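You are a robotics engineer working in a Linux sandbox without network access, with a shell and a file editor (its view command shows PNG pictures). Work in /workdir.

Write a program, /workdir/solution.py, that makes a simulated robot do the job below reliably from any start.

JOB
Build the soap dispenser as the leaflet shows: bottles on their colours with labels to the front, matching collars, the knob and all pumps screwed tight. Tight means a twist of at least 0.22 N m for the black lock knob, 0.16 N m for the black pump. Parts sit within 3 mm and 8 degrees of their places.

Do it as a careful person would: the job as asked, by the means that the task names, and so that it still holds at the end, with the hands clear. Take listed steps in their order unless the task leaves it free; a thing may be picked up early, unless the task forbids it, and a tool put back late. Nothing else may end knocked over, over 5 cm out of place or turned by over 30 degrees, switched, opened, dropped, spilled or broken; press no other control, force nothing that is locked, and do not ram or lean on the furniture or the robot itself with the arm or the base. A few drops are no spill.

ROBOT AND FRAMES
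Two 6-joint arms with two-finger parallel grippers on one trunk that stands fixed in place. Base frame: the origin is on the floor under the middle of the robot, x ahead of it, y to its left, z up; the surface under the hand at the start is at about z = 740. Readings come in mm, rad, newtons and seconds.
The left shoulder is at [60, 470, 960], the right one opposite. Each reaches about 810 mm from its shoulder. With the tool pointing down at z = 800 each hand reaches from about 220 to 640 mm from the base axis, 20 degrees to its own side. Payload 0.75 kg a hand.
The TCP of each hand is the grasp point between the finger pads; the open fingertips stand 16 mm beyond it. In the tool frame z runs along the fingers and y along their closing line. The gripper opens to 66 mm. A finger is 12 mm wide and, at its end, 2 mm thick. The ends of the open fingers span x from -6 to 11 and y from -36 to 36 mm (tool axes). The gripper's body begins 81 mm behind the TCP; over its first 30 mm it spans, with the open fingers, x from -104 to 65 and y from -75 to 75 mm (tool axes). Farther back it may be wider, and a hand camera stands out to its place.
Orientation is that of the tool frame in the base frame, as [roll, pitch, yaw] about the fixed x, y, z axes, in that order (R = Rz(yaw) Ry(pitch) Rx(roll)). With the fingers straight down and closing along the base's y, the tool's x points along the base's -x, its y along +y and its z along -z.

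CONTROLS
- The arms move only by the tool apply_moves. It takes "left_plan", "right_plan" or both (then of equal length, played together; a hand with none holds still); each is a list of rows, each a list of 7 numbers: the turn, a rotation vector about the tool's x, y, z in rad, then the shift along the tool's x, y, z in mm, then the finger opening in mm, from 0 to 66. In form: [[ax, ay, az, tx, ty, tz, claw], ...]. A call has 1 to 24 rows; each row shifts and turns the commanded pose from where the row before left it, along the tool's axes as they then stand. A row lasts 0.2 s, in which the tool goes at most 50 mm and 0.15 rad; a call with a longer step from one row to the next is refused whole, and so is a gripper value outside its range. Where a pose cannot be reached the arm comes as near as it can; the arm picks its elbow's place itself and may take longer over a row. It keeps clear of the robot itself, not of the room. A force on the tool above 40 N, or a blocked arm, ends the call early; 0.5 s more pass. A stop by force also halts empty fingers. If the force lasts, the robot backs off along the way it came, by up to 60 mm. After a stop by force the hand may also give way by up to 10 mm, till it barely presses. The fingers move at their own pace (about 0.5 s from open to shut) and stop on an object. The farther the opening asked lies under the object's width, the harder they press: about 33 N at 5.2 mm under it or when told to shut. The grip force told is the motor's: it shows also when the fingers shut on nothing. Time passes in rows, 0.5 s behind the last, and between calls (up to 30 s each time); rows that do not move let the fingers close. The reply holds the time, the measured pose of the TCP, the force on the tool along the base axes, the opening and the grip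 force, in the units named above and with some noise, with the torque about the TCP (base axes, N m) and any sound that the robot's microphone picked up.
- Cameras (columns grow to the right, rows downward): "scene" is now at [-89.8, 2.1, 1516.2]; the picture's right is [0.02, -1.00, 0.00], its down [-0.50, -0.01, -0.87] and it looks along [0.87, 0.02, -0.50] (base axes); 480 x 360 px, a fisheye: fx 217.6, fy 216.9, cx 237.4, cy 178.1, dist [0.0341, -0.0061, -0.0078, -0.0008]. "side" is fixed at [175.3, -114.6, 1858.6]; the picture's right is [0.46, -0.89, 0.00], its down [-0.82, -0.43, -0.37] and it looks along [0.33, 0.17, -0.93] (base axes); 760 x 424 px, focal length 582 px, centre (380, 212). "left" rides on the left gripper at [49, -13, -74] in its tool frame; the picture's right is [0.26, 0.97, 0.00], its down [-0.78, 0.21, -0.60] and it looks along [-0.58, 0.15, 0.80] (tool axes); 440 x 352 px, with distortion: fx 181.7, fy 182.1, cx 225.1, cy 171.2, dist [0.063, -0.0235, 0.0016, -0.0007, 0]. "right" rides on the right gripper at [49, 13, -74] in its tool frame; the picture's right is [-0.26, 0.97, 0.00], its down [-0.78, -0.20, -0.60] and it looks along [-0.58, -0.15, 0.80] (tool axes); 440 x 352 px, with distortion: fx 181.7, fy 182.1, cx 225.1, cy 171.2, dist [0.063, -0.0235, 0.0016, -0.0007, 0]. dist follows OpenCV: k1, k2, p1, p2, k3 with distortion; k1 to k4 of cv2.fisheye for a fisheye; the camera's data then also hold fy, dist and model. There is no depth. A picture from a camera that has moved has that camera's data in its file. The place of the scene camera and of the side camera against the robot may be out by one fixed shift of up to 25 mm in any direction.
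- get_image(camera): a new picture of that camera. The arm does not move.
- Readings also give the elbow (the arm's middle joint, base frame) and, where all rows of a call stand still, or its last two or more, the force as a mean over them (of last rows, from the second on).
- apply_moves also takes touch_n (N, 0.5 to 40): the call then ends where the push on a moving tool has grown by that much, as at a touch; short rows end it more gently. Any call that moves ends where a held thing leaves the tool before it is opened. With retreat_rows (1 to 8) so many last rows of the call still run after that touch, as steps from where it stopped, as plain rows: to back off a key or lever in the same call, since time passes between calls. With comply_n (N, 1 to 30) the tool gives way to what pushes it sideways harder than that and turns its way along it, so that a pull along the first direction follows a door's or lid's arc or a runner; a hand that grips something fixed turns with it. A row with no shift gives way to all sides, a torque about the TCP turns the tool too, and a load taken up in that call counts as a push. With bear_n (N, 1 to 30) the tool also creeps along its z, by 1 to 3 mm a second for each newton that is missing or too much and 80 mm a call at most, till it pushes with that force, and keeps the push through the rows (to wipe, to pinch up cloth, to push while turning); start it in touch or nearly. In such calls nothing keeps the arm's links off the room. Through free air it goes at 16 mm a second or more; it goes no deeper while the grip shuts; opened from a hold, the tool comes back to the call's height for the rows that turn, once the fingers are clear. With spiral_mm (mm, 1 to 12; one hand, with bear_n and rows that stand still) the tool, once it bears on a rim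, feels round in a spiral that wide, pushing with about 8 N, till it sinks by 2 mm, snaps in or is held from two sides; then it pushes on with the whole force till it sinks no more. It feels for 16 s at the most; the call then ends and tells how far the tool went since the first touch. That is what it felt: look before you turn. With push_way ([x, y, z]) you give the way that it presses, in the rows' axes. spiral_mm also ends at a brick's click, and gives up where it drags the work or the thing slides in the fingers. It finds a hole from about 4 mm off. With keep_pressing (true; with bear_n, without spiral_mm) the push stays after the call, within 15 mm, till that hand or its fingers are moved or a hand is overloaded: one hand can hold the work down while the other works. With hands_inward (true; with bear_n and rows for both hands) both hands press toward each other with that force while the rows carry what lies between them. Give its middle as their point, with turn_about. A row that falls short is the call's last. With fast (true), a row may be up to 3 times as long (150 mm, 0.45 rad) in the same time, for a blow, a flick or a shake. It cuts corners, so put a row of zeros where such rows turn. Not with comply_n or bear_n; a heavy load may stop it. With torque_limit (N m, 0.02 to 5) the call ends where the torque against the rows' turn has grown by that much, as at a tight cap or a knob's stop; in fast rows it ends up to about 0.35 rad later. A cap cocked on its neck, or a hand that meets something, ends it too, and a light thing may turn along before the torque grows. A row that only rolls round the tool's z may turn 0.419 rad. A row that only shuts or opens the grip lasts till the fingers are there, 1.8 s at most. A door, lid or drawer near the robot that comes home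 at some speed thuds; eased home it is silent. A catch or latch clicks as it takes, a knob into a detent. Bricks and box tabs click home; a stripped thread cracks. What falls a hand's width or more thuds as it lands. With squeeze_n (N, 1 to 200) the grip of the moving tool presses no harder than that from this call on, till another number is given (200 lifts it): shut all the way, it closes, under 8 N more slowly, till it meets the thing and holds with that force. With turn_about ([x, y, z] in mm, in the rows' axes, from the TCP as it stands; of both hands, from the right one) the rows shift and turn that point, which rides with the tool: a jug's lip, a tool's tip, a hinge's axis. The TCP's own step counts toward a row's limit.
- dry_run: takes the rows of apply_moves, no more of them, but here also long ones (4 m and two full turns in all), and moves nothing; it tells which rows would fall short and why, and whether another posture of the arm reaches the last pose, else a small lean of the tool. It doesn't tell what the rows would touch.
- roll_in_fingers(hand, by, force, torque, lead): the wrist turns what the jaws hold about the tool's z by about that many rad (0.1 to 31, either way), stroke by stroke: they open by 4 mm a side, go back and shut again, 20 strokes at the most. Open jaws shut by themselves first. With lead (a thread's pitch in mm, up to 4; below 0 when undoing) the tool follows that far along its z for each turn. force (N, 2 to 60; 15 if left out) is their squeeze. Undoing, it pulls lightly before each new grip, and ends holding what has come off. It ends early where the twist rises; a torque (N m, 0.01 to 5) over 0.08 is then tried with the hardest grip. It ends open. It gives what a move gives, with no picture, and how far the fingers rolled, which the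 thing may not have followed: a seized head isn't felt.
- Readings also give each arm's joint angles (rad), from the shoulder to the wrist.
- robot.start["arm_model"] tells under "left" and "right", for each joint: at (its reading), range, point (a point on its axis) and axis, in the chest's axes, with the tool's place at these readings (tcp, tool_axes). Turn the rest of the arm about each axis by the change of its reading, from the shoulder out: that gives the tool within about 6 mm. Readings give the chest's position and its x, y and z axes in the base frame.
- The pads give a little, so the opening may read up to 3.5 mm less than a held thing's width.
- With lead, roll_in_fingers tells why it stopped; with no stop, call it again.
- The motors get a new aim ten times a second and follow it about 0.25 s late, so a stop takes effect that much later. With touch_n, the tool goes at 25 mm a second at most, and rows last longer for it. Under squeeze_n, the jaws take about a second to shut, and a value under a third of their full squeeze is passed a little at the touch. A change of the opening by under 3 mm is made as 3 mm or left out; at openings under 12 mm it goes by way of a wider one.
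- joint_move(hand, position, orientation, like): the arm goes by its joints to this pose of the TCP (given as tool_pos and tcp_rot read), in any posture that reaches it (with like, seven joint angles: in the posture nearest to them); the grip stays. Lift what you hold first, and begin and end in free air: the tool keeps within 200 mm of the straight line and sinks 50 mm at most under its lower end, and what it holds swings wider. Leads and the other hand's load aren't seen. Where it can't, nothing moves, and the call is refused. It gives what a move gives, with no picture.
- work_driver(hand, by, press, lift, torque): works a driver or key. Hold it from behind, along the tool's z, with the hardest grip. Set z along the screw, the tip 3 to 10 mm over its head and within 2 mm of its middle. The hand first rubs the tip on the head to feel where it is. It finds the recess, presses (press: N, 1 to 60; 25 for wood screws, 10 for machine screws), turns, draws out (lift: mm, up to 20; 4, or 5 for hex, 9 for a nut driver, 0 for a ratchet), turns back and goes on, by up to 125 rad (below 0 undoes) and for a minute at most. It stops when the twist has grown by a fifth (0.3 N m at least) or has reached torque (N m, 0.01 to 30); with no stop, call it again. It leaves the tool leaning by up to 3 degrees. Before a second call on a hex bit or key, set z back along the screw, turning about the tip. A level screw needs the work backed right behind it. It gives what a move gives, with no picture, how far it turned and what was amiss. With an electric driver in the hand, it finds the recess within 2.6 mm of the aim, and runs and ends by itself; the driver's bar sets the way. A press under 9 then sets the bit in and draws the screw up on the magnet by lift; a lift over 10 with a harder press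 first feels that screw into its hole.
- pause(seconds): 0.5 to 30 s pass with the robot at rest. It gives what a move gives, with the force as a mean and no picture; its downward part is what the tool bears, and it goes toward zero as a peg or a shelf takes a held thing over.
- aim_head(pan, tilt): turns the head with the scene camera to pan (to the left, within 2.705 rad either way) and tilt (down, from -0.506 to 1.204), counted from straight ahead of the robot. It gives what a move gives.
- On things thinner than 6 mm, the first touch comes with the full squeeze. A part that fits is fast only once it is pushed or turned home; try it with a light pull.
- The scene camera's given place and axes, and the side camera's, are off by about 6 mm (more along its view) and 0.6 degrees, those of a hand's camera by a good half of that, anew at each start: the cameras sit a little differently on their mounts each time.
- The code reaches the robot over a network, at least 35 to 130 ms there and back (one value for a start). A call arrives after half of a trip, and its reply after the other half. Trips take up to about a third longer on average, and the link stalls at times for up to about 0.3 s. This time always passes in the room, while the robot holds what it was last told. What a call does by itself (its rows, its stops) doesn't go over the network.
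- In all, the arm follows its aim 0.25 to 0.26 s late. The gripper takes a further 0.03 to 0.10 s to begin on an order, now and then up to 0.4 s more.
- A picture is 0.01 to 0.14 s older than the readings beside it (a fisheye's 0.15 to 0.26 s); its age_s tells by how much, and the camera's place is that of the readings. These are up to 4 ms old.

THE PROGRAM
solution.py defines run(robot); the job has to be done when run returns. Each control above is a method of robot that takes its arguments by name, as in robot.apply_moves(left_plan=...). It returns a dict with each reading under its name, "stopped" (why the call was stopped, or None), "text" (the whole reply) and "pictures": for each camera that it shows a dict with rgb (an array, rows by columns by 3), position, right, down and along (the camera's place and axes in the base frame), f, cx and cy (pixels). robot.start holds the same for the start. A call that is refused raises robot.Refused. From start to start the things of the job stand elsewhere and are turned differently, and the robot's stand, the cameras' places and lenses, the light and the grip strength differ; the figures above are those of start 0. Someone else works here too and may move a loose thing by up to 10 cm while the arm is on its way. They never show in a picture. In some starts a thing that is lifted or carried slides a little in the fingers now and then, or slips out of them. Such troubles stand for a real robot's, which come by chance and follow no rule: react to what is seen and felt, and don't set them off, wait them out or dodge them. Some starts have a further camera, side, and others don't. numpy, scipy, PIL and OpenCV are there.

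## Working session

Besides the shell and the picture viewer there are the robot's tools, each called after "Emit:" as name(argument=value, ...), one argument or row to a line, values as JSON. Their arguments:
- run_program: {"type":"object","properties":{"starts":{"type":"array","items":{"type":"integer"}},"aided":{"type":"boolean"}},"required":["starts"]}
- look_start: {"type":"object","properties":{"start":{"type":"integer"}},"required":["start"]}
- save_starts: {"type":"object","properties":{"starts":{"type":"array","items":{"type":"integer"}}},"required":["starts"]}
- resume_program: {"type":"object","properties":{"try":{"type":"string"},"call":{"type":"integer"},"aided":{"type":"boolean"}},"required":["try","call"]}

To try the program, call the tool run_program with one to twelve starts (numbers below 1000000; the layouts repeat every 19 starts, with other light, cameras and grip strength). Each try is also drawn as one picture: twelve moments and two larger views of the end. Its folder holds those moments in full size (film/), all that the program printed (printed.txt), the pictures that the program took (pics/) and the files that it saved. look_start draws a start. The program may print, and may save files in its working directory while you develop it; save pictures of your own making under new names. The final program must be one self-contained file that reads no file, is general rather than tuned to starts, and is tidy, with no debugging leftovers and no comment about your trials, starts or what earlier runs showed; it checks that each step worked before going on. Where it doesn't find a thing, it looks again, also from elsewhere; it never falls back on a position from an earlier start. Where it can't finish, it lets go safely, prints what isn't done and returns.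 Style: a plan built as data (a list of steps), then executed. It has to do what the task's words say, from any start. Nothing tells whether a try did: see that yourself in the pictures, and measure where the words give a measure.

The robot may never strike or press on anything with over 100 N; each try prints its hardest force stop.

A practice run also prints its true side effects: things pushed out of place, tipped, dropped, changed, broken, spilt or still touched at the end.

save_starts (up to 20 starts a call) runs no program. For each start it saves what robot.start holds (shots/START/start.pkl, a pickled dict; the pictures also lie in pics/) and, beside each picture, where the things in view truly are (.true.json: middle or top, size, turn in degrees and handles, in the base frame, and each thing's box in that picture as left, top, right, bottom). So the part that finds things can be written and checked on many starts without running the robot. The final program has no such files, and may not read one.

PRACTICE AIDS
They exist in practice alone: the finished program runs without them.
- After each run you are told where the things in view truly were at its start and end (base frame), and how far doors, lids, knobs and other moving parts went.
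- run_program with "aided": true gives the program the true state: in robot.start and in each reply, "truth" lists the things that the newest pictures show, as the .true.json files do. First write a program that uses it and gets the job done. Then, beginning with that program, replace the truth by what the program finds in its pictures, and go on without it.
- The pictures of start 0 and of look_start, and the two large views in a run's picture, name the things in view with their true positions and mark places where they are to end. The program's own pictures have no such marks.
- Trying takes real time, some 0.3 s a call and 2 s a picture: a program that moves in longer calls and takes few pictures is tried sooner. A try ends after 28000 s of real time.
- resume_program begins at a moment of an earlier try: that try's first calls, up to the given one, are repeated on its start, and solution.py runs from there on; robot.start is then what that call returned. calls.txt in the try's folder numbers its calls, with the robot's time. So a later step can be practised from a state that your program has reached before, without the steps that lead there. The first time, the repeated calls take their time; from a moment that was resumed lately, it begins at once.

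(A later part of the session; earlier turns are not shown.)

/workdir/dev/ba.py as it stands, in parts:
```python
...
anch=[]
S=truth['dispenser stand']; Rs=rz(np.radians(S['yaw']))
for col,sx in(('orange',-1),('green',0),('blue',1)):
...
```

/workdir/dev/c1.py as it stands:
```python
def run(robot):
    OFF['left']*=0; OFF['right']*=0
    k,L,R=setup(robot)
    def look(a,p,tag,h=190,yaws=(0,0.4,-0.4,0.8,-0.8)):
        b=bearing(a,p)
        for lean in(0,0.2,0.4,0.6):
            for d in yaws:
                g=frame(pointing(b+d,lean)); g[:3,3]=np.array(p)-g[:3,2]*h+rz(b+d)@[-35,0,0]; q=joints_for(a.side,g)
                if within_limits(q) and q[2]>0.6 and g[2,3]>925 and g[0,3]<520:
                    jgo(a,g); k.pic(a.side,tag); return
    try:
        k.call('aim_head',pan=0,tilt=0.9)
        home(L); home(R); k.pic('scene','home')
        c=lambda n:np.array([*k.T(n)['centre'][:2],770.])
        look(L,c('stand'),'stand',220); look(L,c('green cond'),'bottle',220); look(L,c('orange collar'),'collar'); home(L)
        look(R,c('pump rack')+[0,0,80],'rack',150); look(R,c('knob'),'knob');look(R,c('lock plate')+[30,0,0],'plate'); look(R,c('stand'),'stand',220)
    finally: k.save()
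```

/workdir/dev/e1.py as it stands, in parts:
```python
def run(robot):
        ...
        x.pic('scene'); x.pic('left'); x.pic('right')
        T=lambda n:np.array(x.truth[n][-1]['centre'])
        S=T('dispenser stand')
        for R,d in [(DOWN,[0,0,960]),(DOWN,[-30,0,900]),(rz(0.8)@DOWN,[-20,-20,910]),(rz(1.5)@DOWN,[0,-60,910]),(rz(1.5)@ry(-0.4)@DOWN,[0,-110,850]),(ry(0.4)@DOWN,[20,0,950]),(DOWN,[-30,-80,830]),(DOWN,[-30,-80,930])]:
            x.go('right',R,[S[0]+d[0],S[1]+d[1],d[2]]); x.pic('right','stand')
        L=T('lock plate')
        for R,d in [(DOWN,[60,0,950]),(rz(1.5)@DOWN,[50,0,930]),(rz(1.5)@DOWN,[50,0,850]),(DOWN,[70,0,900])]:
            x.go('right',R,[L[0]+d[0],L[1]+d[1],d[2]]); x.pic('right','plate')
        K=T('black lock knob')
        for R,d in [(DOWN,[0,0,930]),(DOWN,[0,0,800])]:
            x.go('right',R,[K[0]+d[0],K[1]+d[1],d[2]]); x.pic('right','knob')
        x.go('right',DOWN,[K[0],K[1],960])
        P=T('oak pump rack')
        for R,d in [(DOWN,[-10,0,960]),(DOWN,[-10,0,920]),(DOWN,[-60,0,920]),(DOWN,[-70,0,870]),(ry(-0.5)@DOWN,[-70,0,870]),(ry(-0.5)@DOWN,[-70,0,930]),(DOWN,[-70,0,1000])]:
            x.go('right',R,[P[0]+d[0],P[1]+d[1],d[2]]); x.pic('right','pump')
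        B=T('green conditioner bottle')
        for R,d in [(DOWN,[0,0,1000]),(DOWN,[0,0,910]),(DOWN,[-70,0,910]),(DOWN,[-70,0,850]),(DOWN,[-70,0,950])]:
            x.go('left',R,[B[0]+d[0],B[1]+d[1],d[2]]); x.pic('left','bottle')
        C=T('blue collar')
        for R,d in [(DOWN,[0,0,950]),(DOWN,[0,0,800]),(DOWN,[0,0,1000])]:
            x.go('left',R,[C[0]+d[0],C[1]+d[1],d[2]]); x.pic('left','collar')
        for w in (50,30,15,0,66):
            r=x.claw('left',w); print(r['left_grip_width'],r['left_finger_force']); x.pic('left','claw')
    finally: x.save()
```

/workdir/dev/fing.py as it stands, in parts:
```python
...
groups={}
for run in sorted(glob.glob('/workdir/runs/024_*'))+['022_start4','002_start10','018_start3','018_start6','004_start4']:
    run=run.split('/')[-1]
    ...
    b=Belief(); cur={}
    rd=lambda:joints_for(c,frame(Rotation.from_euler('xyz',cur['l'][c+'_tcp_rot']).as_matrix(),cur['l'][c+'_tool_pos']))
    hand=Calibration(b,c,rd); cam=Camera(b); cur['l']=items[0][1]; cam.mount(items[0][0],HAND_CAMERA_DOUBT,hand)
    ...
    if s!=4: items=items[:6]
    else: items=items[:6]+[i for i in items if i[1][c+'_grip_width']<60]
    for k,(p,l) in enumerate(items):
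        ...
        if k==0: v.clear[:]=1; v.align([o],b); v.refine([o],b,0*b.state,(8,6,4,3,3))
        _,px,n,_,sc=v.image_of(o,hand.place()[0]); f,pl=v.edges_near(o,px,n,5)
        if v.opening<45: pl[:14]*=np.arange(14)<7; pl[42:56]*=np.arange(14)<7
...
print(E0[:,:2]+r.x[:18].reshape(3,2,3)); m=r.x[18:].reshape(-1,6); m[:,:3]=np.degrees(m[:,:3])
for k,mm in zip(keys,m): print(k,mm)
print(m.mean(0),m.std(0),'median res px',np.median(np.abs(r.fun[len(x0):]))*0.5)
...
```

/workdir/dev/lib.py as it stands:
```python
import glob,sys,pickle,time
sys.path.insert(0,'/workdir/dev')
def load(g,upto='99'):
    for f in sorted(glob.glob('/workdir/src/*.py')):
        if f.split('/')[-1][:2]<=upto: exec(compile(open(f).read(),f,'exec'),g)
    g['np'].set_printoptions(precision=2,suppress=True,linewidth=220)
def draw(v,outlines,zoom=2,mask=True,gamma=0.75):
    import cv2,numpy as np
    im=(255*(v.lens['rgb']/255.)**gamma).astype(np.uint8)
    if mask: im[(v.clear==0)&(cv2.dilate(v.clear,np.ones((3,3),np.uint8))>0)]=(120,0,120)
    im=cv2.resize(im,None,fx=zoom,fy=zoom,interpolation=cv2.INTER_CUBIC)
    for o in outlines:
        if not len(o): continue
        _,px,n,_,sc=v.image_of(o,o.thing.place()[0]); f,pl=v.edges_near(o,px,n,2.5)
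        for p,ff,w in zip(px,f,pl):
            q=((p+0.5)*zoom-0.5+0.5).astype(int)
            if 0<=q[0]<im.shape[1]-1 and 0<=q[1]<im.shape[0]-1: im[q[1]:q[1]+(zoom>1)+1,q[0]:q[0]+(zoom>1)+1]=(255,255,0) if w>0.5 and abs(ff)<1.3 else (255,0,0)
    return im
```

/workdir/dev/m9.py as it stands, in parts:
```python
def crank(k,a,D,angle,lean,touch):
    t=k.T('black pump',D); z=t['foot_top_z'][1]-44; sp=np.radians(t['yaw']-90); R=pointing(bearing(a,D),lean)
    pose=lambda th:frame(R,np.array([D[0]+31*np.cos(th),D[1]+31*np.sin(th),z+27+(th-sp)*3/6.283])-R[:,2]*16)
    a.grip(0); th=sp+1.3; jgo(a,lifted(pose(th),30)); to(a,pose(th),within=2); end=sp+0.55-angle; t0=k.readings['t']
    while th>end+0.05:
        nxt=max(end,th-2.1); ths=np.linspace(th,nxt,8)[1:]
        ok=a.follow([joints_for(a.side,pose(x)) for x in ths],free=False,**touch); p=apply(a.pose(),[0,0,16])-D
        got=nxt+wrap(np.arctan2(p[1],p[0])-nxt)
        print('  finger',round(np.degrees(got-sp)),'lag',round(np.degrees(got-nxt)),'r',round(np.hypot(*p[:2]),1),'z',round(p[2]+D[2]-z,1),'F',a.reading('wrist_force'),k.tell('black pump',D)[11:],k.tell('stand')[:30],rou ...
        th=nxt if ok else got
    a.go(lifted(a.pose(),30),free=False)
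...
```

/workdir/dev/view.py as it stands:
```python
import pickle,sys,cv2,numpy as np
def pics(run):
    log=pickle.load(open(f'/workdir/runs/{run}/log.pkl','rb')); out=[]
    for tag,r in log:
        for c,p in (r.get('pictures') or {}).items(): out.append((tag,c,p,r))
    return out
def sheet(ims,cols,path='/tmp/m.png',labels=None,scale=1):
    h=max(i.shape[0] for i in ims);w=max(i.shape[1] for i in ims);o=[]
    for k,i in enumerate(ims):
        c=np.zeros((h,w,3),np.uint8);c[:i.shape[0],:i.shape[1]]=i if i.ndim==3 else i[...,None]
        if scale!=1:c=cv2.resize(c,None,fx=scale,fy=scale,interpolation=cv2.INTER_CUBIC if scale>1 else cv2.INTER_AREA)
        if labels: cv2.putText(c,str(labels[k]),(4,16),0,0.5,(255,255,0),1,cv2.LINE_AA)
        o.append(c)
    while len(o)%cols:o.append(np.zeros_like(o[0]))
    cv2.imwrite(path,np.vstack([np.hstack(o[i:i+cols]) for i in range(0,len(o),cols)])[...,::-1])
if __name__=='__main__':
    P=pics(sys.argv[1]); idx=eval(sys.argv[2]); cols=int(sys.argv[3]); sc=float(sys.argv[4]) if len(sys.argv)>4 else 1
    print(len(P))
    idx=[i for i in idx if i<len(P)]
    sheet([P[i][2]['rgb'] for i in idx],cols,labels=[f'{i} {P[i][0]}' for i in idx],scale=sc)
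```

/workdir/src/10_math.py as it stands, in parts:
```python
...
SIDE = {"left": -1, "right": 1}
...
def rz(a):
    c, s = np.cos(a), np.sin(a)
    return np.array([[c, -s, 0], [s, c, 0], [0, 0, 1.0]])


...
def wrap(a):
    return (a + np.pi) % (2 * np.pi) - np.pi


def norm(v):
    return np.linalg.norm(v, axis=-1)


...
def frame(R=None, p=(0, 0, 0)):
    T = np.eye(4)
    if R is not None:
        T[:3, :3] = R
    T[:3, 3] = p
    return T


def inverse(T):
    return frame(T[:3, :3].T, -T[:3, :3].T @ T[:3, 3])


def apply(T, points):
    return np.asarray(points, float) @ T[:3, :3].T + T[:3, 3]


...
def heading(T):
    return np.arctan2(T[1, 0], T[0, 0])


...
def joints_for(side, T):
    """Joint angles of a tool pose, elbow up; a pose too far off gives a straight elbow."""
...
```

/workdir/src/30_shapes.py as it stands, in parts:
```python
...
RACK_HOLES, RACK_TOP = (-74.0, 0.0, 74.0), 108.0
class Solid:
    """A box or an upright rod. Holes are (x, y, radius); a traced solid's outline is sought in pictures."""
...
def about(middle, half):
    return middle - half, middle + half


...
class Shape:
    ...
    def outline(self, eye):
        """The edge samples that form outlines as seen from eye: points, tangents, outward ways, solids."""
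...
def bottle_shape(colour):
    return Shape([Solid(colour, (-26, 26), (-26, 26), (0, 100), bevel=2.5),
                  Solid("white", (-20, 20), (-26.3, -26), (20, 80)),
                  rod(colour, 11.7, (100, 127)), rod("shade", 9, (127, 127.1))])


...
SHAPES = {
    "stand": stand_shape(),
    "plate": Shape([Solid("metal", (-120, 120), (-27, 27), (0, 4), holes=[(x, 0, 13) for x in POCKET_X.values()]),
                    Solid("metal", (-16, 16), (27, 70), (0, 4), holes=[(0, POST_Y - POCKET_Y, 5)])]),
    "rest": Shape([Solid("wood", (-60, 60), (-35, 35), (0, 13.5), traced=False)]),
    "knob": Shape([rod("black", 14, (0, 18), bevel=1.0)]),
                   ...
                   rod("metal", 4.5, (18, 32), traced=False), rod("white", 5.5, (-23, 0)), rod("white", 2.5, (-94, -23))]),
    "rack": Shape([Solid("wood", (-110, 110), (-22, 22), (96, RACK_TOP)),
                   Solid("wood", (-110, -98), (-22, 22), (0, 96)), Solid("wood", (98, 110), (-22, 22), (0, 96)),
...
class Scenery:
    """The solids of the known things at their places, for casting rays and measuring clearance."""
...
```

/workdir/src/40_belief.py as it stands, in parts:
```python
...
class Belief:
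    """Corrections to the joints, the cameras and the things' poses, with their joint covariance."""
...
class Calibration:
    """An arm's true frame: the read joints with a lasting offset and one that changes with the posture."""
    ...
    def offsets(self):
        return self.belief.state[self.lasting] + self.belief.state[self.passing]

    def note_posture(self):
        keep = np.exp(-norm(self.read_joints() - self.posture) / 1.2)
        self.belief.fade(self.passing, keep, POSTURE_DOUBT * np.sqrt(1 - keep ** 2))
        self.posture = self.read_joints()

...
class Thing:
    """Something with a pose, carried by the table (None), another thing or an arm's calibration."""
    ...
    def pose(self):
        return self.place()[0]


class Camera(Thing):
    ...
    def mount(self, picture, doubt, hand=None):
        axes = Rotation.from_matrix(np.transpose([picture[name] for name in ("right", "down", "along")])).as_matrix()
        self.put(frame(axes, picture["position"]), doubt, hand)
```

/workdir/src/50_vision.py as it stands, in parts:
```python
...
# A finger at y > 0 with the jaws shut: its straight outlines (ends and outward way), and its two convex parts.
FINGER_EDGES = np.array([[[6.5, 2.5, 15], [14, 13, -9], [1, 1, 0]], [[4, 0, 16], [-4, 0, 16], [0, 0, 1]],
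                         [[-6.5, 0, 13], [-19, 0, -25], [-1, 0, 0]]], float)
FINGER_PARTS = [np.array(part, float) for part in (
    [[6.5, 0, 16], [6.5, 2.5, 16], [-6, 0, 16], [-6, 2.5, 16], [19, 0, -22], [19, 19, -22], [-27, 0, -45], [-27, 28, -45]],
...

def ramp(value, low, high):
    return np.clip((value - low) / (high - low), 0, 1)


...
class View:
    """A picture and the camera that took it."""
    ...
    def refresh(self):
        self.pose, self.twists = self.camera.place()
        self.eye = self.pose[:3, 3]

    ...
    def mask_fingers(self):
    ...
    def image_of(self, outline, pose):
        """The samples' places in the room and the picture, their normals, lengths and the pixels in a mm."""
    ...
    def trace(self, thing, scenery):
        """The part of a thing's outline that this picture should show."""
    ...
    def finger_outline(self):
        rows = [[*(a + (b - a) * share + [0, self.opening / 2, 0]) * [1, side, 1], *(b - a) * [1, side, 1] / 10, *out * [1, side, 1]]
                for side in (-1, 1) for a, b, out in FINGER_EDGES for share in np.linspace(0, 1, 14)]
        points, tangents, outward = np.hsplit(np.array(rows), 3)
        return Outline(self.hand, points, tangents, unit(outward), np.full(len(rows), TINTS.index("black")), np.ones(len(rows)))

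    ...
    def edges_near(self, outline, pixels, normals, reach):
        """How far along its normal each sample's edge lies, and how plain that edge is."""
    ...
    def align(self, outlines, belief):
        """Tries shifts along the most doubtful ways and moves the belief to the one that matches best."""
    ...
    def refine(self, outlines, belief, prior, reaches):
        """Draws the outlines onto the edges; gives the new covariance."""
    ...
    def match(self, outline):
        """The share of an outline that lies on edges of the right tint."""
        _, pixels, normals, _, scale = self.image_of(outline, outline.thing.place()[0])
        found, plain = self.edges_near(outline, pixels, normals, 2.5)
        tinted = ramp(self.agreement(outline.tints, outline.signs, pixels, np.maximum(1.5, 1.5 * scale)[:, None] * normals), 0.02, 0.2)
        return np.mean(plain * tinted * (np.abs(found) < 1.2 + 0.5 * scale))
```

View /tmp/m.png

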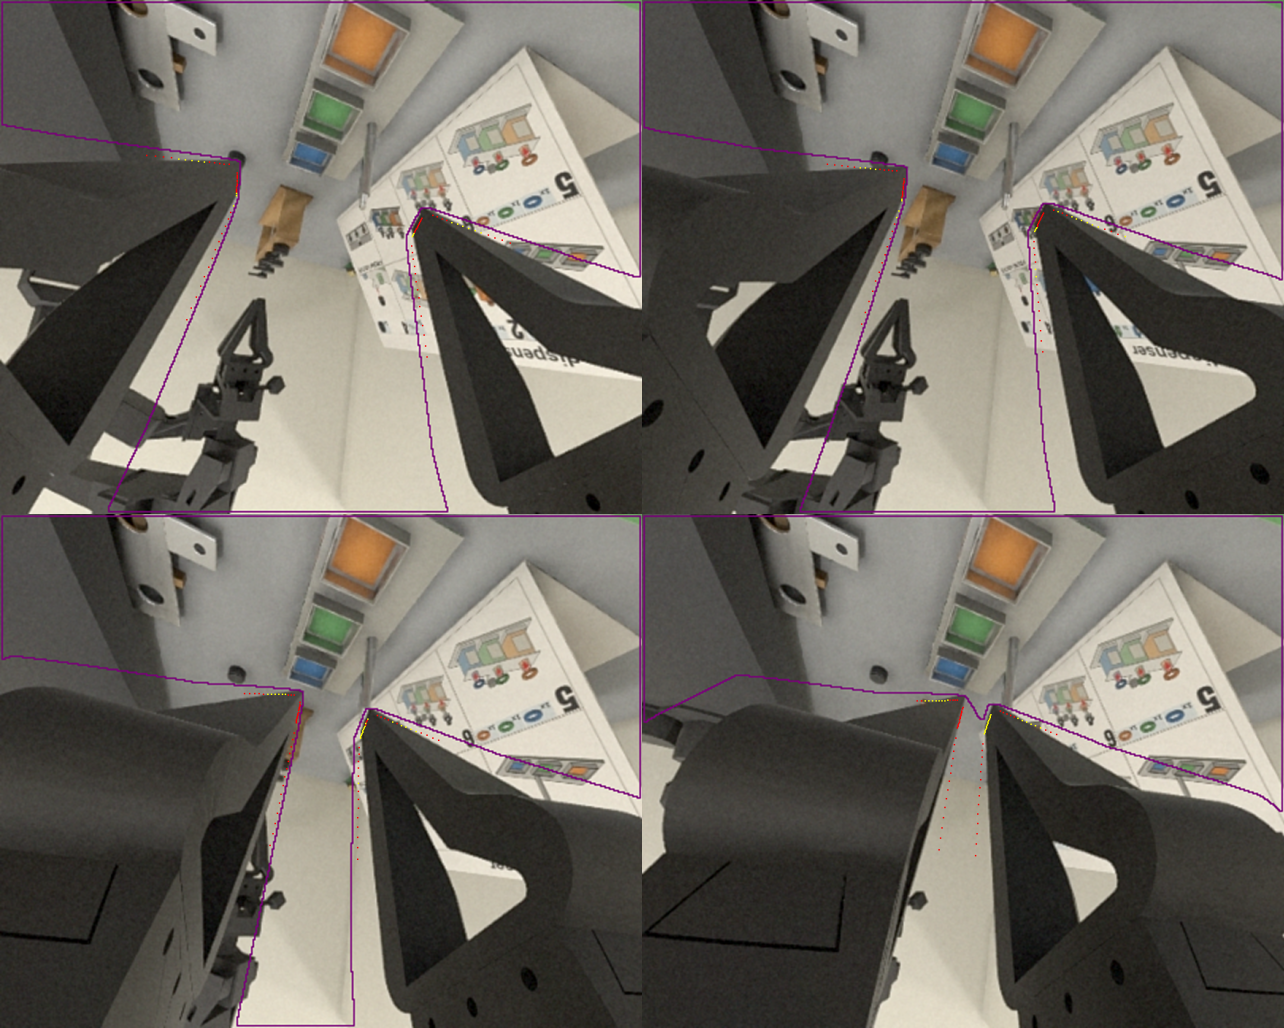

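```bash
cd /workdir/dev; python3 - <<'E'
s=open('/workdir/src/50_vision.py').read()
a=s.index('FINGER_EDGES = '); b=s.index('FINGER_PARTS')
s=s[:a]+'''FINGER_EDGES = np.array([[[6.5, 1.8, 14.6], [12, 11.5, -10], [1, 1, 0]], [[4, 0, 17], [-3, 0, 17], [0, 0, 1]],
                         [[-6.5, 0.5, 11], [-18, 5, -25], [-1, 0, 0]]], float)
'''+s[b:]
open('/workdir/src/50_vision.py','w').write(s)
E
sed -i 's/f,pl=v.edges_near(o,px,n,5)/f,pl=v.edges_near(o,px,n,8)/; s/for k,mm in zip(keys,m): print(k,mm)/print([(k,mm) for k,mm in zip(keys,m) if k[0]==4 or abs(mm[:3]).max()>0.9])/; s/; print(s,c,np.degrees(mounts.*$//' fing.py; time python3 fing.py
```

```text
[[[  6.97   2.5   15.43]
  [ 12.1   12.69  -9.19]]

 [[  4.05   0.01  17.06]
  [ -3.07  -0.18  16.61]]

 [[ -5.3    0.51  10.49]
  [-18.25   4.15 -25.13]]]
[((15, 'left'), array([  1.18,   0.81,  -0.25, -11.05,   5.1 ,   6.48])), ((4, 'right'), array([ 0.37, -0.26, -0.02, -3.68,  3.01, -1.04])), ((4, 'left'), array([-0.29,  0.16, -0.12, -5.12,  0.73,  1.49]))]
[-0.04  0.   -0.02 -1.72 -0.22 -0.09] [0.35 0.28 0.31 2.92 2.49 3.49] median res px 0.09529035650627786
[[-0.07 -0.01 -0.02  0.    0.    0.06  0.03  0.01  0.01  0.   -0.02 -0.02  0.   -0.07]
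 [-0.01 -0.    0.    0.03  0.05  0.07  0.05  0.03  0.02  0.02 -0.01 -0.03 -0.02 -0.01]
 [ 0.    0.03  0.04  0.02  0.02 -0.01  0.02  0.01 -0.   -0.02 -0.04 -0.    0.02  0.  ]
 [ 0.09  0.05  0.    0.03 -0.02  0.05 -0.04 -0.01 -0.01  0.    0.01  0.02  0.03  0.02]
 [-0.05 -0.02 -0.02  0.01  0.01 -0.01  0.02 -0.02  0.01 -0.02 -0.05 -0.01 -0.03 -0.04]
 [-0.01  0.02  0.02  0.03  0.01 -0.04 -0.    0.04  0.   -0.01 -0.   -0.03 -0.01 -0.04]]
real	0m48.251s
user	0m55.207s
sys	0m2.628s
```

```bash
cd /workdir/dev; python3 - <<'E'
s=open('/workdir/src/50_vision.py').read()
a=s.index('FINGER_EDGES = '); b=s.index('def ramp')
s=s[:a]+'''FINGER_EDGES = np.array([[[7.8, 2.5, 15.43], [12.9, 12.69, -9.19], [1, 1, 0]], [[4.85, 0, 17.06], [-2.27, -0.18, 16.61], [0, 0, 1]],
                         [[-4.5, 0.51, 10.49], [-17.45, 4.15, -25.13], [-1, 0, 0]]])
FINGER_PARTS = [np.array(part, float) for part in (
    [[7.5, 0, 17], [7.6, 2, 17], [-2.5, 0, 17], [-2.5, 2, 17], [19, 5, -36], [18.6, 24, -36], [-27, 7, -52], [-27, 28, -52]],
    [[15, 4, -24], [15, 19, -24], [26, 6, -42], [26, 29, -42], [27, 7, -52], [27, 30, -52], [-27, 7, -52], [-27, 30, -52],
     [-27, 8, -80], [-27, 30, -80], [15, 8, -68], [15, 30, -68]])]


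'''+s[b:]
s+='''
def observe(view, things, belief):
    """Fits the known things to a picture. Gives the match and the outline's size of each that it shows."""
    def outlines():
        scenery = Scenery(things)
        traced = [view.trace(thing, scenery) for thing in things if thing.known and len(thing.shape.edges)]
        return [outline for outline in traced if len(outline) >= 8]

    prior, shown = belief.state.copy(), outlines()
    if shown:
        view.align(shown, belief)
        view.refine(outlines() or shown, belief, prior, (4, 3))
        shown = outlines()
    good = [outline for outline in shown if view.match(outline) > 0.3]
    if good:
        belief.spread = view.refine(good, belief, prior, (3, 2, 2))
    else:
        belief.state = prior
        view.refresh()
    return {outline.thing: (view.match(outline), len(outline)) for outline in shown}


def fit_mount(view, belief):
    """Finds where the hand's camera sits from the open fingers in its picture."""
    prior, fingers = belief.state.copy(), view.finger_outline()
    view.clear[:] = 1
    view.align([fingers], belief)
    spread = view.refine([fingers], belief, prior, (8, 6, 4, 3, 2))
    found = view.match(fingers) > 0.7
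    belief.state, belief.spread = (belief.state, spread) if found else (prior, belief.spread)
    view.refresh()
    view.mask_fingers()
    return found

'''
open('/workdir/src/50_vision.py','w').write(s)
E
cat > tr.py <<'E'
# helpers: truth -> poses, and an offline rig for recorded pictures
from lib import *; load(globals(),'50')
from view import pics,sheet
NAMES={'dispenser stand':'stand','orange shampoo bottle':'orange bottle','green conditioner bottle':'green bottle','blue shower gel bottle':'blue bottle','lock plate':'plate','black lock knob':'knob','black pump':'pump','oak plate rest':'rest','oak pump rack':'rack'}
def true_pose(t):
    k=NAMES.get(t['name'],t['name']); R=rz(np.radians(t['yaw'])); c=np.array(t['centre'],float)
    off={'plate':[0,21.5,2],'pump':[0,-9,-25]}.get(k,[0,0,t['size'][2]/2])
    T=frame(R,c-R@off)
    if abs(T[2,3]-740)<1.2: T[2,3]=740
    return k,T
def all_truth(run):
    out={}
    for t,c,p,r in pics(run):
        for x in r.get('truth') or []: out[x['name'],tuple(np.round(np.array(x['centre'])/20))]=x
    return list(out.values())
class Rig:
    def __init__(s):
        s.b=Belief(); s.l=None; s.hand={c:Calibration(s.b,c,(lambda c=c:s.rd(c))) for c in SIDE}; s.cam={c:Camera(s.b) for c in(*SIDE,'scene')}; s.mounted=set()
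        s.room=Thing(s.b,'room'); s.room.put(np.eye(4),SURE); s.things=[s.room]
    def rd(s,c): return joints_for(c,frame(Rotation.from_euler('xyz',s.l[c+'_tcp_rot']).as_matrix(),s.l[c+'_tool_pos']))
    def view(s,c,p,r):
        s.l=r.get('_last',r); cam=s.cam[c]
        if c=='scene': cam.mount(p,SCENE_CAMERA_DOUBT); return View(p,cam)
        if not cam.known: cam.mount(p,HAND_CAMERA_DOUBT,s.hand[c])
        s.hand[c].note_posture(); v=View(p,cam,s.hand[c],s.l[c+'_grip_width'])
        if c not in s.mounted and fit_mount(v,s.b): s.mounted.add(c)
        return v
    def add(s,k,T,d,carrier=None):
        t=Thing(s.b,k); t.put(T,d,carrier); s.things.append(t); return t
    def outlines(s,v):
        sc=Scenery(s.things); return [v.trace(t,sc) for t in s.things if t.known and len(t.shape.edges)]
E
cat > t1.py <<'E'
from tr import *
run=sys.argv[1]; g=Rig(); tru={}
for t in all_truth(run):
    if t['tilt']>20: continue
    k,T=true_pose(t); tru[g.add(k,T,STANDING*[1,1,0.3,0.5,0.5,1])]=T
ims=[]
for t,c,p,r in pics(run):
    if t=='start': continue
    t0=time.time(); v=g.view(c,p,r); m=observe(v,g.things,g.b)
    print(c,'%.2fs'%(time.time()-t0),' '.join(f"{k.kind[:2]+k.kind.split()[-1][:2]}:{a:.2f}/{n}" for k,(a,n) in m.items())); ims.append(draw(v,g.outlines(v)))
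for c in SIDE: print(c,np.degrees(g.hand[c].offsets()),np.degrees(np.sqrt(np.diag(g.b.spread))[g.hand[c].lasting]),g.b.state[g.cam[c].part][3:],np.sqrt(np.diag(g.b.spread))[g.cam[c].part][3:])
for t,T in tru.items(): print(t.kind,t.pose()[:3,3]-T[:3,3],'%.1f'%np.degrees(wrap(heading(t.pose())-heading(T))))
pickle.dump(ims,open('/tmp/ims.pkl','wb'))
sheet([ims[i] for i in eval(sys.argv[2])],2,scale=0.7)
E
python3 t1.py 024_start4 "[0,3,4,8]"
```

```text
Traceback (most recent call last):
  File "/workdir/dev/t1.py", line 9, in <module>
    t0=time.time(); v=g.view(c,p,r); m=observe(v,g.things,g.b)
                                       ~~~~~~~^^^^^^^^^^^^^^^^
  File "/workdir/src/50_vision.py", line 232, in observe
    prior, shown = belief.state.copy(), outlines()
                                        ~~~~~~~~^^
  File "/workdir/src/50_vision.py", line 228, in outlines
    scenery = Scenery(things)
  File "/workdir/src/30_shapes.py", line 136, in __init__
    self.solids = [solid for thing in things for solid in thing.shape.solids]
                                                          ^^^^^^^^^^^^^^^^^^
AttributeError: 'NoneType' object has no attribute 'solids'
```

View /tmp/m.png

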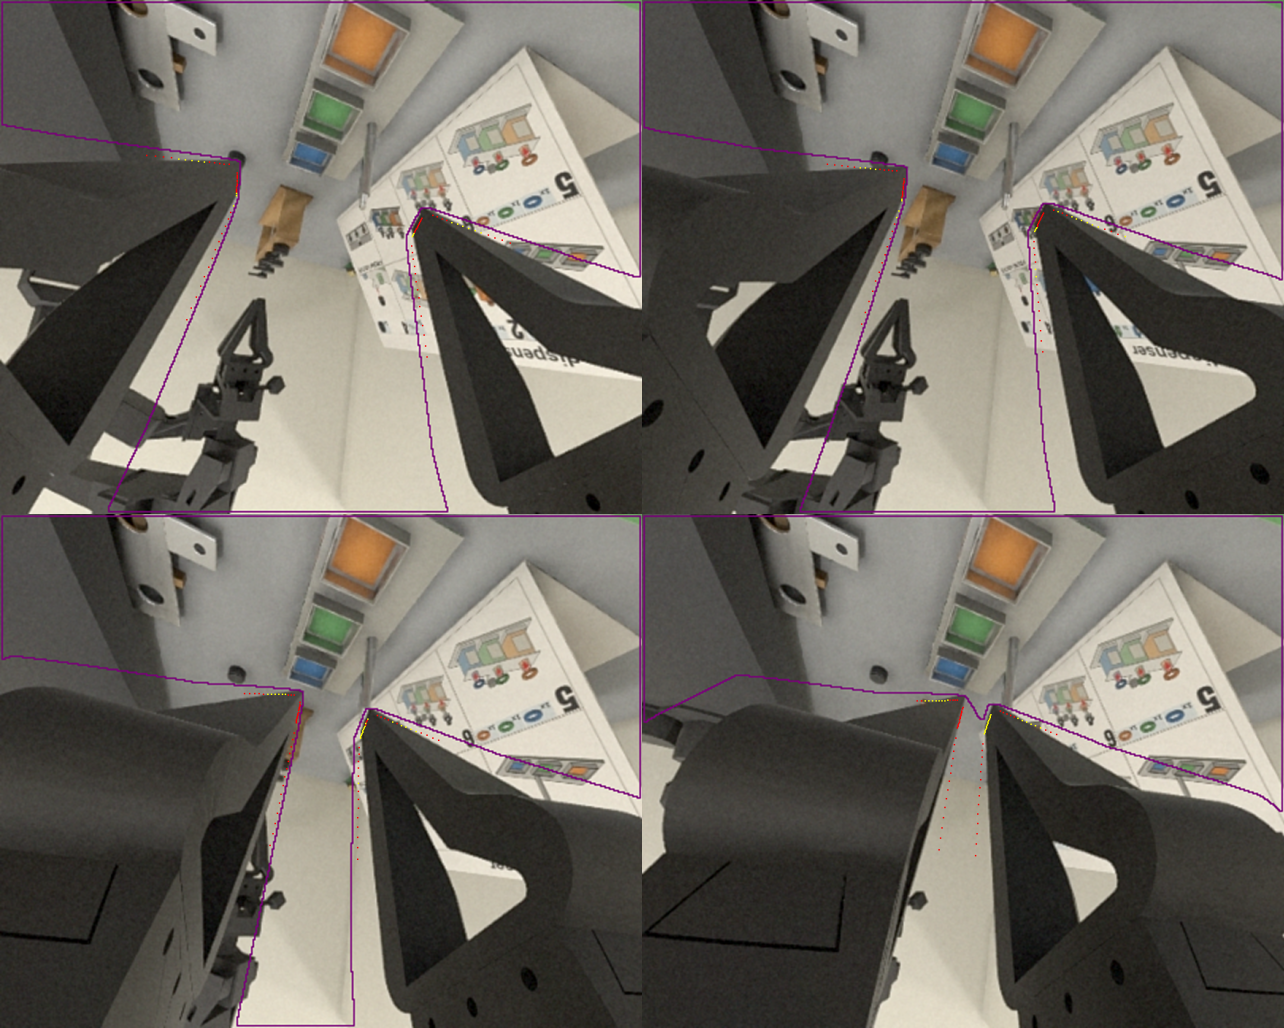

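```bash
cd /workdir/dev; python3 -c "
from tr import *
for r in ('024_start4','024_start0','024_start12'): print([t for t in all_truth(r) if NAMES.get(t['name'],t['name']) not in SHAPES])"; sed -i "s/    return list(out.values())/    return [t for t in out.values() if NAMES.get(t['name'],t['name']) in SHAPES]/" tr.py; python3 t1.py 024_start4 "[0,3,4,8]"
```

```text
[{'name': 'roll of bin bags', 'centre': [749.0, -499.0, 766.0], 'size': [190.0, 50.0, 53.0], 'yaw': -102.0, 'tilt': 2, 'foot_top_z': [739.0, 794.0]}]
[{'name': 'roll of bin bags', 'centre': [849.0, -500.0, 766.0], 'size': [190.0, 50.0, 53.0], 'yaw': -102.0, 'tilt': 2, 'foot_top_z': [739.0, 794.0]}]
[{'name': 'roll of bin bags', 'centre': [849.0, -500.0, 766.0], 'size': [190.0, 50.0, 53.0], 'yaw': -102.0, 'tilt': 2, 'foot_top_z': [739.0, 794.0]}]
scene 0.23s stst:0.89/96 orbo:0.81/51 grbo:0.83/54 blbo:1.00/37 plpl:0.65/23 orco:0.38/24 grco:0.86/23 blco:0.99/25 knkn:1.00/12 pupu:0.60/28 pupu:0.55/30 pupu:0.69/29 lele:0.61/157 rara:0.63/145
left 0.39s orbo:0.79/139 blbo:1.00/49 orco:0.90/20 grco:1.00/24 blco:0.72/68
left 0.20s stst:0.83/89 orbo:0.66/128 grbo:0.94/84 blbo:0.79/99 orco:1.00/13 pupu:0.96/28 pupu:1.00/21 pupu:1.00/8 lele:0.52/106 rara:0.80/79
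left 0.15s stst:0.85/34 grbo:0.79/136 blbo:1.00/63 grco:1.00/66 lele:0.59/56
left 0.19s stst:0.96/147 grbo:0.85/67 blbo:1.00/29 plpl:0.70/117 orco:0.62/45 blco:0.79/68 knkn:1.00/8 pupu:1.00/33 pupu:0.00/18 lele:0.62/101 rara:0.48/190
left 0.19s stst:0.77/167 plpl:0.69/86 blco:1.00/19 knkn:1.00/16 pupu:0.92/33 pupu:0.74/20 pupu:0.95/22 lele:0.64/58 rara:0.94/77
right 0.45s knkn:1.00/32 pupu:0.77/56 rara:0.67/101
right 0.19s grbo:0.88/85 blbo:1.00/63 grco:1.00/8 pupu:0.81/35 lele:0.52/119 rara:0.71/148
right 0.19s stst:0.99/35 knkn:1.00/33 pupu:0.71/68 pupu:0.74/76 pupu:0.80/87 lele:0.51/108 rara:0.54/252
right 0.21s stst:0.80/156 grbo:0.81/171 blbo:0.82/31 plpl:0.47/141 grco:0.74/48 knkn:1.00/30 lele:0.49/111 rara:0.91/11
right 0.19s stst:0.77/179 orbo:0.82/52 grbo:0.89/66 blbo:0.92/12 plpl:0.84/101 orco:0.67/21 grco:0.82/22 blco:0.95/25 knkn:1.00/15 lele:1.00/30
left [ 1.29  0.58 -1.26 -3.74 -0.52 -2.71] [0.09 0.13 0.19 0.09 0.14 0.19] [-4.32  1.27  1.02] [0.16 0.23 0.26]
right [ 0.34 -0.39 -0.3  -1.74 -0.48 -1.4 ] [0.09 0.13 0.18 0.09 0.13 0.21] [-3.33  2.03 -1.61] [0.18 0.27 0.28]
stand [ 3.67 -1.08 -0.72] 0.2
orange bottle [ 7.48  3.22 -0.11] -0.0
green bottle [ 7.44 -0.38  0.11] 0.3
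blue bottle [ 8.29  0.19 -0.09] -0.3
plate [ 2.51  0.65 -0.15] -1.5
orange collar [5.57 0.73 0.29] -0.0
green collar [7.8  1.15 0.22] -0.1
blue collar [6.55 0.63 0.03] -0.1
knob [ 3.96 -2.11 -0.06] -0.1
pump [ 4.48 -3.62  0.14] 0.2
pump [ 4.03 -4.52  0.09] -3.3
pump [ 3.75 -4.58  0.23] -2.3
rest [0. 0. 0.] 0.0
leaflet [ 9.04 -2.17 -0.1 ] 0.1
rack [ 4.49 -4.53  0.01] -0.2
```

View /tmp/m.png

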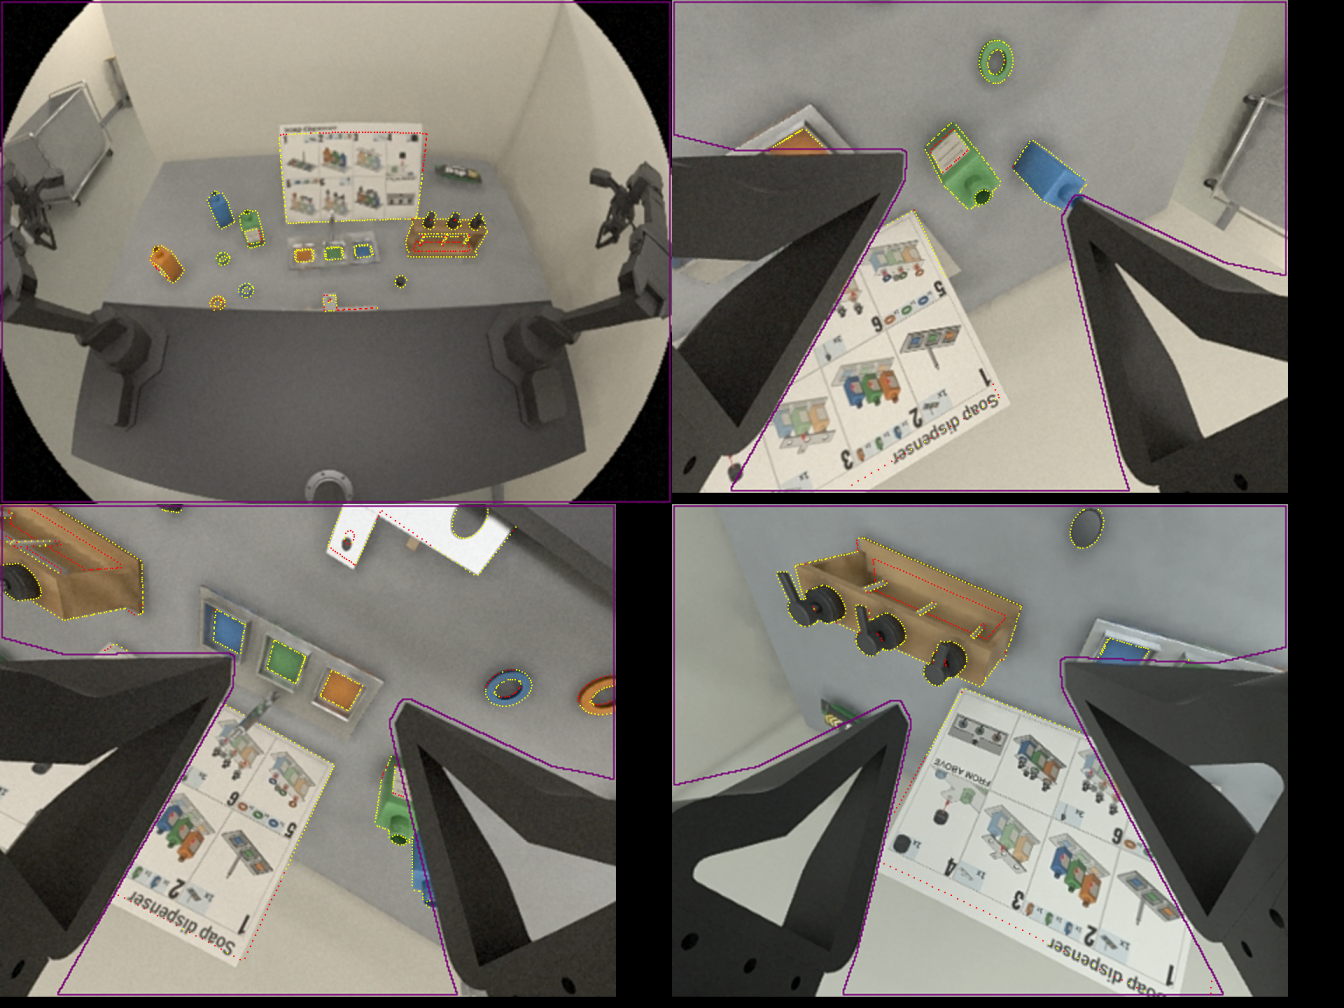

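```bash
cd /workdir/dev; python3 - <<'E'
s=open('/workdir/src/30_shapes.py').read()
a=s.index('    "rack": Shape'); b=s.index('    "room"')
s=s[:a]+'''    "rack": Shape([Solid("wood", (-110, 110), (-22, 22), (96, RACK_TOP)), Solid("wood", (-110, 110), (-35, 35), (0, 10)),
                   Solid("wood", (-110, -98), (-22, 22), (10, 96)), Solid("wood", (98, 110), (-22, 22), (10, 96))]),
    "leaflet": Shape([Solid("white", (-210, 210), about(-29, 1), about(132.5, 148.5), pitch=-0.47),
                      Solid("white", (-200, 200), (-20, 96), (0, 100), traced=False)]),
'''+s[b:]
s=s.replace("(-26.3, -26), (20, 80)","(-26.3, -26), (17, 73)")
open('/workdir/src/30_shapes.py','w').write(s)
E
cat > geo.py <<'E'
from tr import *
from multiprocessing import Pool
from scipy.spatial import cKDTree
RUNS=[r.split('/')[-1] for r in sorted(glob.glob('/workdir/runs/024_*'))]+['002_start10','003_start4','004_start4']
def one(run):
    g=Rig(); tru={}; rows=[]; ims=[]
    for t in all_truth(run):
        if t['tilt']>20: continue
        k,T=true_pose(t); tru[g.add(k,T,np.array([0.001,0.001,0.006,0.35,0.35,0.1]) if k not in('pump',) else np.array([.01,.01,.02,1,1,.5]))]=T
    n=0
    for t,c,p,r in pics(run):
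        if t=='start' or c=='side' or (c=='scene' and t!='wide') or t=='finger': continue
        v=g.view(c,p,r); m=observe(v,g.things,g.b); ims.append(draw(v,g.outlines(v)))
        if c=='scene': continue
        for o in g.outlines(v):
            if len(o)<8 or v.match(o)<0.25: continue
            _,px,nn,_,sc=v.image_of(o,o.thing.pose()); f,pl=v.edges_near(o,px,nn,4); sh=o.thing.shape
            d=np.linalg.norm((o.points[:,None]-o.outward[:,None]*sh.edges[None,:,12:])-sh.edges[None,:,:3],axis=2); j=d.argmin(1)
            for i in range(len(o)):
                if pl[i]>0.7: rows.append((o.thing.kind,sh.owner[j[i]],sh.edges[j[i]],o.outward[i],f[i],sc[i],o.tints[i],o.signs[i]))
    err={t.kind:t.pose()[:3,3]-T[:3,3] for t,T in tru.items()}
    pickle.dump(ims,open(f'/tmp/ims_{run}.pkl','wb'))
    return rows,{c:(np.degrees(g.hand[c].offsets()),g.b.state[g.cam[c].part][3:]) for c in SIDE}
if __name__=='__main__':
    out=Pool(2).map(one,RUNS,1); groups={}
    for run,(rows,cal) in zip(RUNS,out):
        if 'start4' in run: print(run,cal)
        for r in rows:
            kind=r[0].split()[-1]; s=r[1]
            if kind=='stand': s=('sq' if (s-3)%5==0 else 'wall%d'%((s-3)%5))
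            groups.setdefault((kind,str(s)),[]).append(r)
    for key in sorted(groups):
        R=groups[key]; sol=SHAPES[R[0][0]].solids[R[0][1]]; Rm=sol.frame[:3,:3]
        E=np.array([r[2] for r in R]); o=np.array([r[3] for r in R])@Rm; f=np.array([r[4] for r in R]); sc=np.array([r[5] for r in R])
        n1,n2=E[:,6:9]@Rm,E[:,9:12]@Rm; P=apply(inverse(sol.frame),E[:,:3]); cols={}
        hole=np.zeros(len(R),bool)
        for c,rad in sol.holes: hole|=np.abs(norm(P[:,:2]-c)-rad)<0.3
        for ax,nm in enumerate('xyz'):
            if sol.is_rod and ax<2: continue
            for sg in(-1,1): cols[nm+'-+'[sg>0]]=(np.maximum(sg*n1[:,ax],sg*n2[:,ax])>0.999)*o[:,ax]*sg*(~hole if ax<2 else 1)
        if sol.is_rod: cols['r']=norm(o[:,:2])*~hole
        if sol.holes: cols['hole']=-norm(o[:,:2])*hole; cols['hx']=o[:,0]*hole; cols['hy']=o[:,1]*hole
        if sol.half.min()>1.4: cols['bevel']=(1-np.abs(o[:,2])-(norm(o[:,:2]) if sol.is_rod else np.abs(o[:,:2]).sum(1)))*~hole
        A=np.array(list(cols.values())).T*sc[:,None]; A=np.c_[A,np.ones(len(R))]; w=np.ones(len(R))
        for it in range(12):
            x=np.linalg.solve(A.T@(w[:,None]*A)+np.eye(A.shape[1])*2,A.T@(w*f)); e=f-A@x; w=1/(1+(e/0.6)**2)**2
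        print(key,len(R),' '.join(f'{k}:{v:+.2f}' for k,v in zip([*cols,'px'],x)),'| mad %.2f'%np.median(np.abs(e)))
E
export OMP_NUM_THREADS=1 OPENBLAS_NUM_THREADS=1; time python3 geo.py
```

```text
024_start4 {'left': (array([ 1.56,  0.05, -0.09, -3.55, -0.79, -2.4 ]), array([-4.28,  0.79,  1.09])), 'right': (array([ 0.73, -0.2 , -0.09, -1.42, -0.43, -1.54]), array([-3.68,  2.62, -1.59]))}
003_start4 {'left': (array([ 1.73, -0.06,  0.08, -3.55, -0.95, -2.13]), array([-5.62, -1.5 ,  0.42])), 'right': (array([ 0.9 , -0.63,  0.58, -1.6 , -1.14, -1.24]), array([-3.05,  2.36, -1.58]))}
004_start4 {'left': (array([ 2.05, -0.26,  0.  , -3.43, -0.59, -1.89]), array([-4.33,  0.88,  1.67])), 'right': (array([ 0.72, -0.49,  0.26, -1.45, -0.75, -1.61]), array([-2.57,  2.74, -1.08]))}
('bottle', '0') 18546 x-:+0.17 x+:+0.27 y-:+0.26 y+:+0.17 z-:+0.16 z+:-0.28 bevel:+0.79 px:-0.37 | mad 0.24
('bottle', '1') 5688 x-:+0.04 x+:+0.28 y-:-0.20 y+:+0.60 z-:-9.24 z+:+9.33 px:-0.10 | mad 0.32
('bottle', '2') 2328 z-:-0.02 z+:-0.25 r:+0.25 bevel:+0.30 px:-0.04 | mad 0.25
('bottle', '3') 3682 z-:+0.08 z+:+0.11 r:+0.77 px:-0.39 | mad 0.31
('collar', '0') 14150 z-:-2.85 z+:-0.33 r:-0.13 hole:+0.11 hx:-0.02 hy:-0.02 bevel:+0.62 px:+0.00 | mad 0.23
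('knob', '0') 2964 z-:-0.13 z+:+0.12 r:-0.07 bevel:+0.96 px:-0.16 | mad 0.19
('leaflet', '0') 14056 x-:+0.21 x+:+0.15 y-:+0.29 y+:+0.01 z-:-0.19 z+:+0.33 px:-0.14 | mad 0.30
('plate', '0') 9943 x-:-0.29 x+:-0.01 y-:-0.10 y+:+0.02 z-:-1.39 z+:-0.15 hole:+0.12 hx:+0.25 hy:+0.16 bevel:+0.31 px:+0.00 | mad 0.33
('plate', '1') 4008 x-:-0.49 x+:+0.15 y-:+0.00 y+:+0.07 z-:-1.46 z+:-0.04 hole:-0.02 hx:+0.32 hy:+1.20 bevel:+0.67 px:+0.02 | mad 0.27
('pump', '0') 4551 z-:+0.50 z+:+0.79 r:+0.40 bevel:+1.05 px:-0.19 | mad 0.19
('pump', '1') 2846 z-:-0.74 z+:-0.14 r:+0.42 bevel:+0.02 px:-0.25 | mad 0.22
('pump', '2') 2010 x-:-0.24 x+:-0.36 y-:-0.06 y+:+0.00 z-:+0.57 z+:-1.02 bevel:+0.62 px:-0.18 | mad 0.27
('pump', '4') 2 z-:-0.00 z+:+0.00 r:-0.00 bevel:+0.00 px:-0.00 | mad 3.50
('pump', '5') 1075 z-:-0.31 z+:-0.00 r:-0.49 bevel:+0.24 px:+0.40 | mad 0.33
('rack', '0') 4389 x-:+0.15 x+:+0.13 y-:+0.37 y+:-0.04 z-:-0.28 z+:+0.06 bevel:+0.95 px:+0.03 | mad 0.18
('rack', '1') 7080 x-:+0.73 x+:+0.83 y-:+0.62 y+:+0.06 z-:-0.48 z+:-1.40 bevel:+2.55 px:-0.24 | mad 0.23
('rack', '2') 1764 x-:+0.16 x+:-1.54 y-:+0.23 y+:-0.03 z-:+0.79 z+:+0.30 bevel:+0.61 px:-0.16 | mad 0.21
('rack', '3') 1114 x-:-3.07 x+:+0.56 y-:+0.25 y+:-0.50 z-:+0.18 z+:+0.00 bevel:+1.30 px:-0.11 | mad 0.22
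('stand', 'sq') 12891 x-:+0.48 x+:+0.10 y-:+0.41 y+:+0.29 z-:-0.06 z+:+0.41 px:-0.51 | mad 0.23
('stand', 'wall1') 3607 x-:-3.90 x+:-0.10 y-:-0.44 y+:+0.00 z-:+2.96 z+:-2.10 bevel:-0.76 px:+0.09 | mad 0.34
('stand', 'wall2') 3531 x-:-0.08 x+:-0.00 y-:-1.99 y+:+0.75 z-:+2.56 z+:-4.34 bevel:+1.93 px:+0.57 | mad 0.34
('stand', 'wall3') 3313 x-:+0.57 x+:-2.99 y-:-0.04 y+:+0.02 z-:+3.46 z+:-1.81 bevel:-0.12 px:-0.09 | mad 0.34
('stand', 'wall4') 1077 x-:-0.06 x+:-0.03 y-:+1.03 y+:+0.05 z-:+2.24 z+:-3.34 bevel:+0.65 px:+1.03 | mad 0.36
real	0m49.221s
user	1m23.053s
sys	0m2.976s
```

```bash
cd /workdir/dev; python3 - <<'E'
from tr import *
ims=pickle.load(open('/tmp/ims_004_start4.pkl','rb')); P=[p for p in pics('004_start4') if not(p[0]=='start' or p[1]=='side' or p[1]=='scene' or p[0]=='finger')]
print([(i,p[0]) for i,p in enumerate(P)][20:])
def c(i,x,y,w=320,h=260): return cv2.resize(ims[i][y:y+h,x:x+w],None,fx=1.33,fy=1.33,interpolation=cv2.INTER_CUBIC)
sheet([c(31,150,0),c(31,300,260),c(28,380,0),c(22,0,50),c(22,350,0),c(1,300,100),c(44,260,30),c(45,260,100),c(38,330,50)],3)
E
```

```text
[(20, 'knob'), (21, 'plate'), (22, 'plate'), (23, 'plate'), (24, 'plate'), (25, 'plate'), (26, 'post'), (27, 'post'), (28, 'post'), (29, 'post'), (30, 'post'), (31, 'post'), (32, 'post'), (33, 'post'), (34, 'post'), (35, 'claw0'), (36, 'claw30'), (37, 'bottle'), (38, 'bottle'), (39, 'bottle'), (40, 'bottle'), (41, 'bottle'), (42, 'bottle'), (43, 'bottle'), (44, 'collar'), (45, 'collar'), (46, 'collar'), (47, 'collar'), (48, 'claw30'), (49, 'claw0')]
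```

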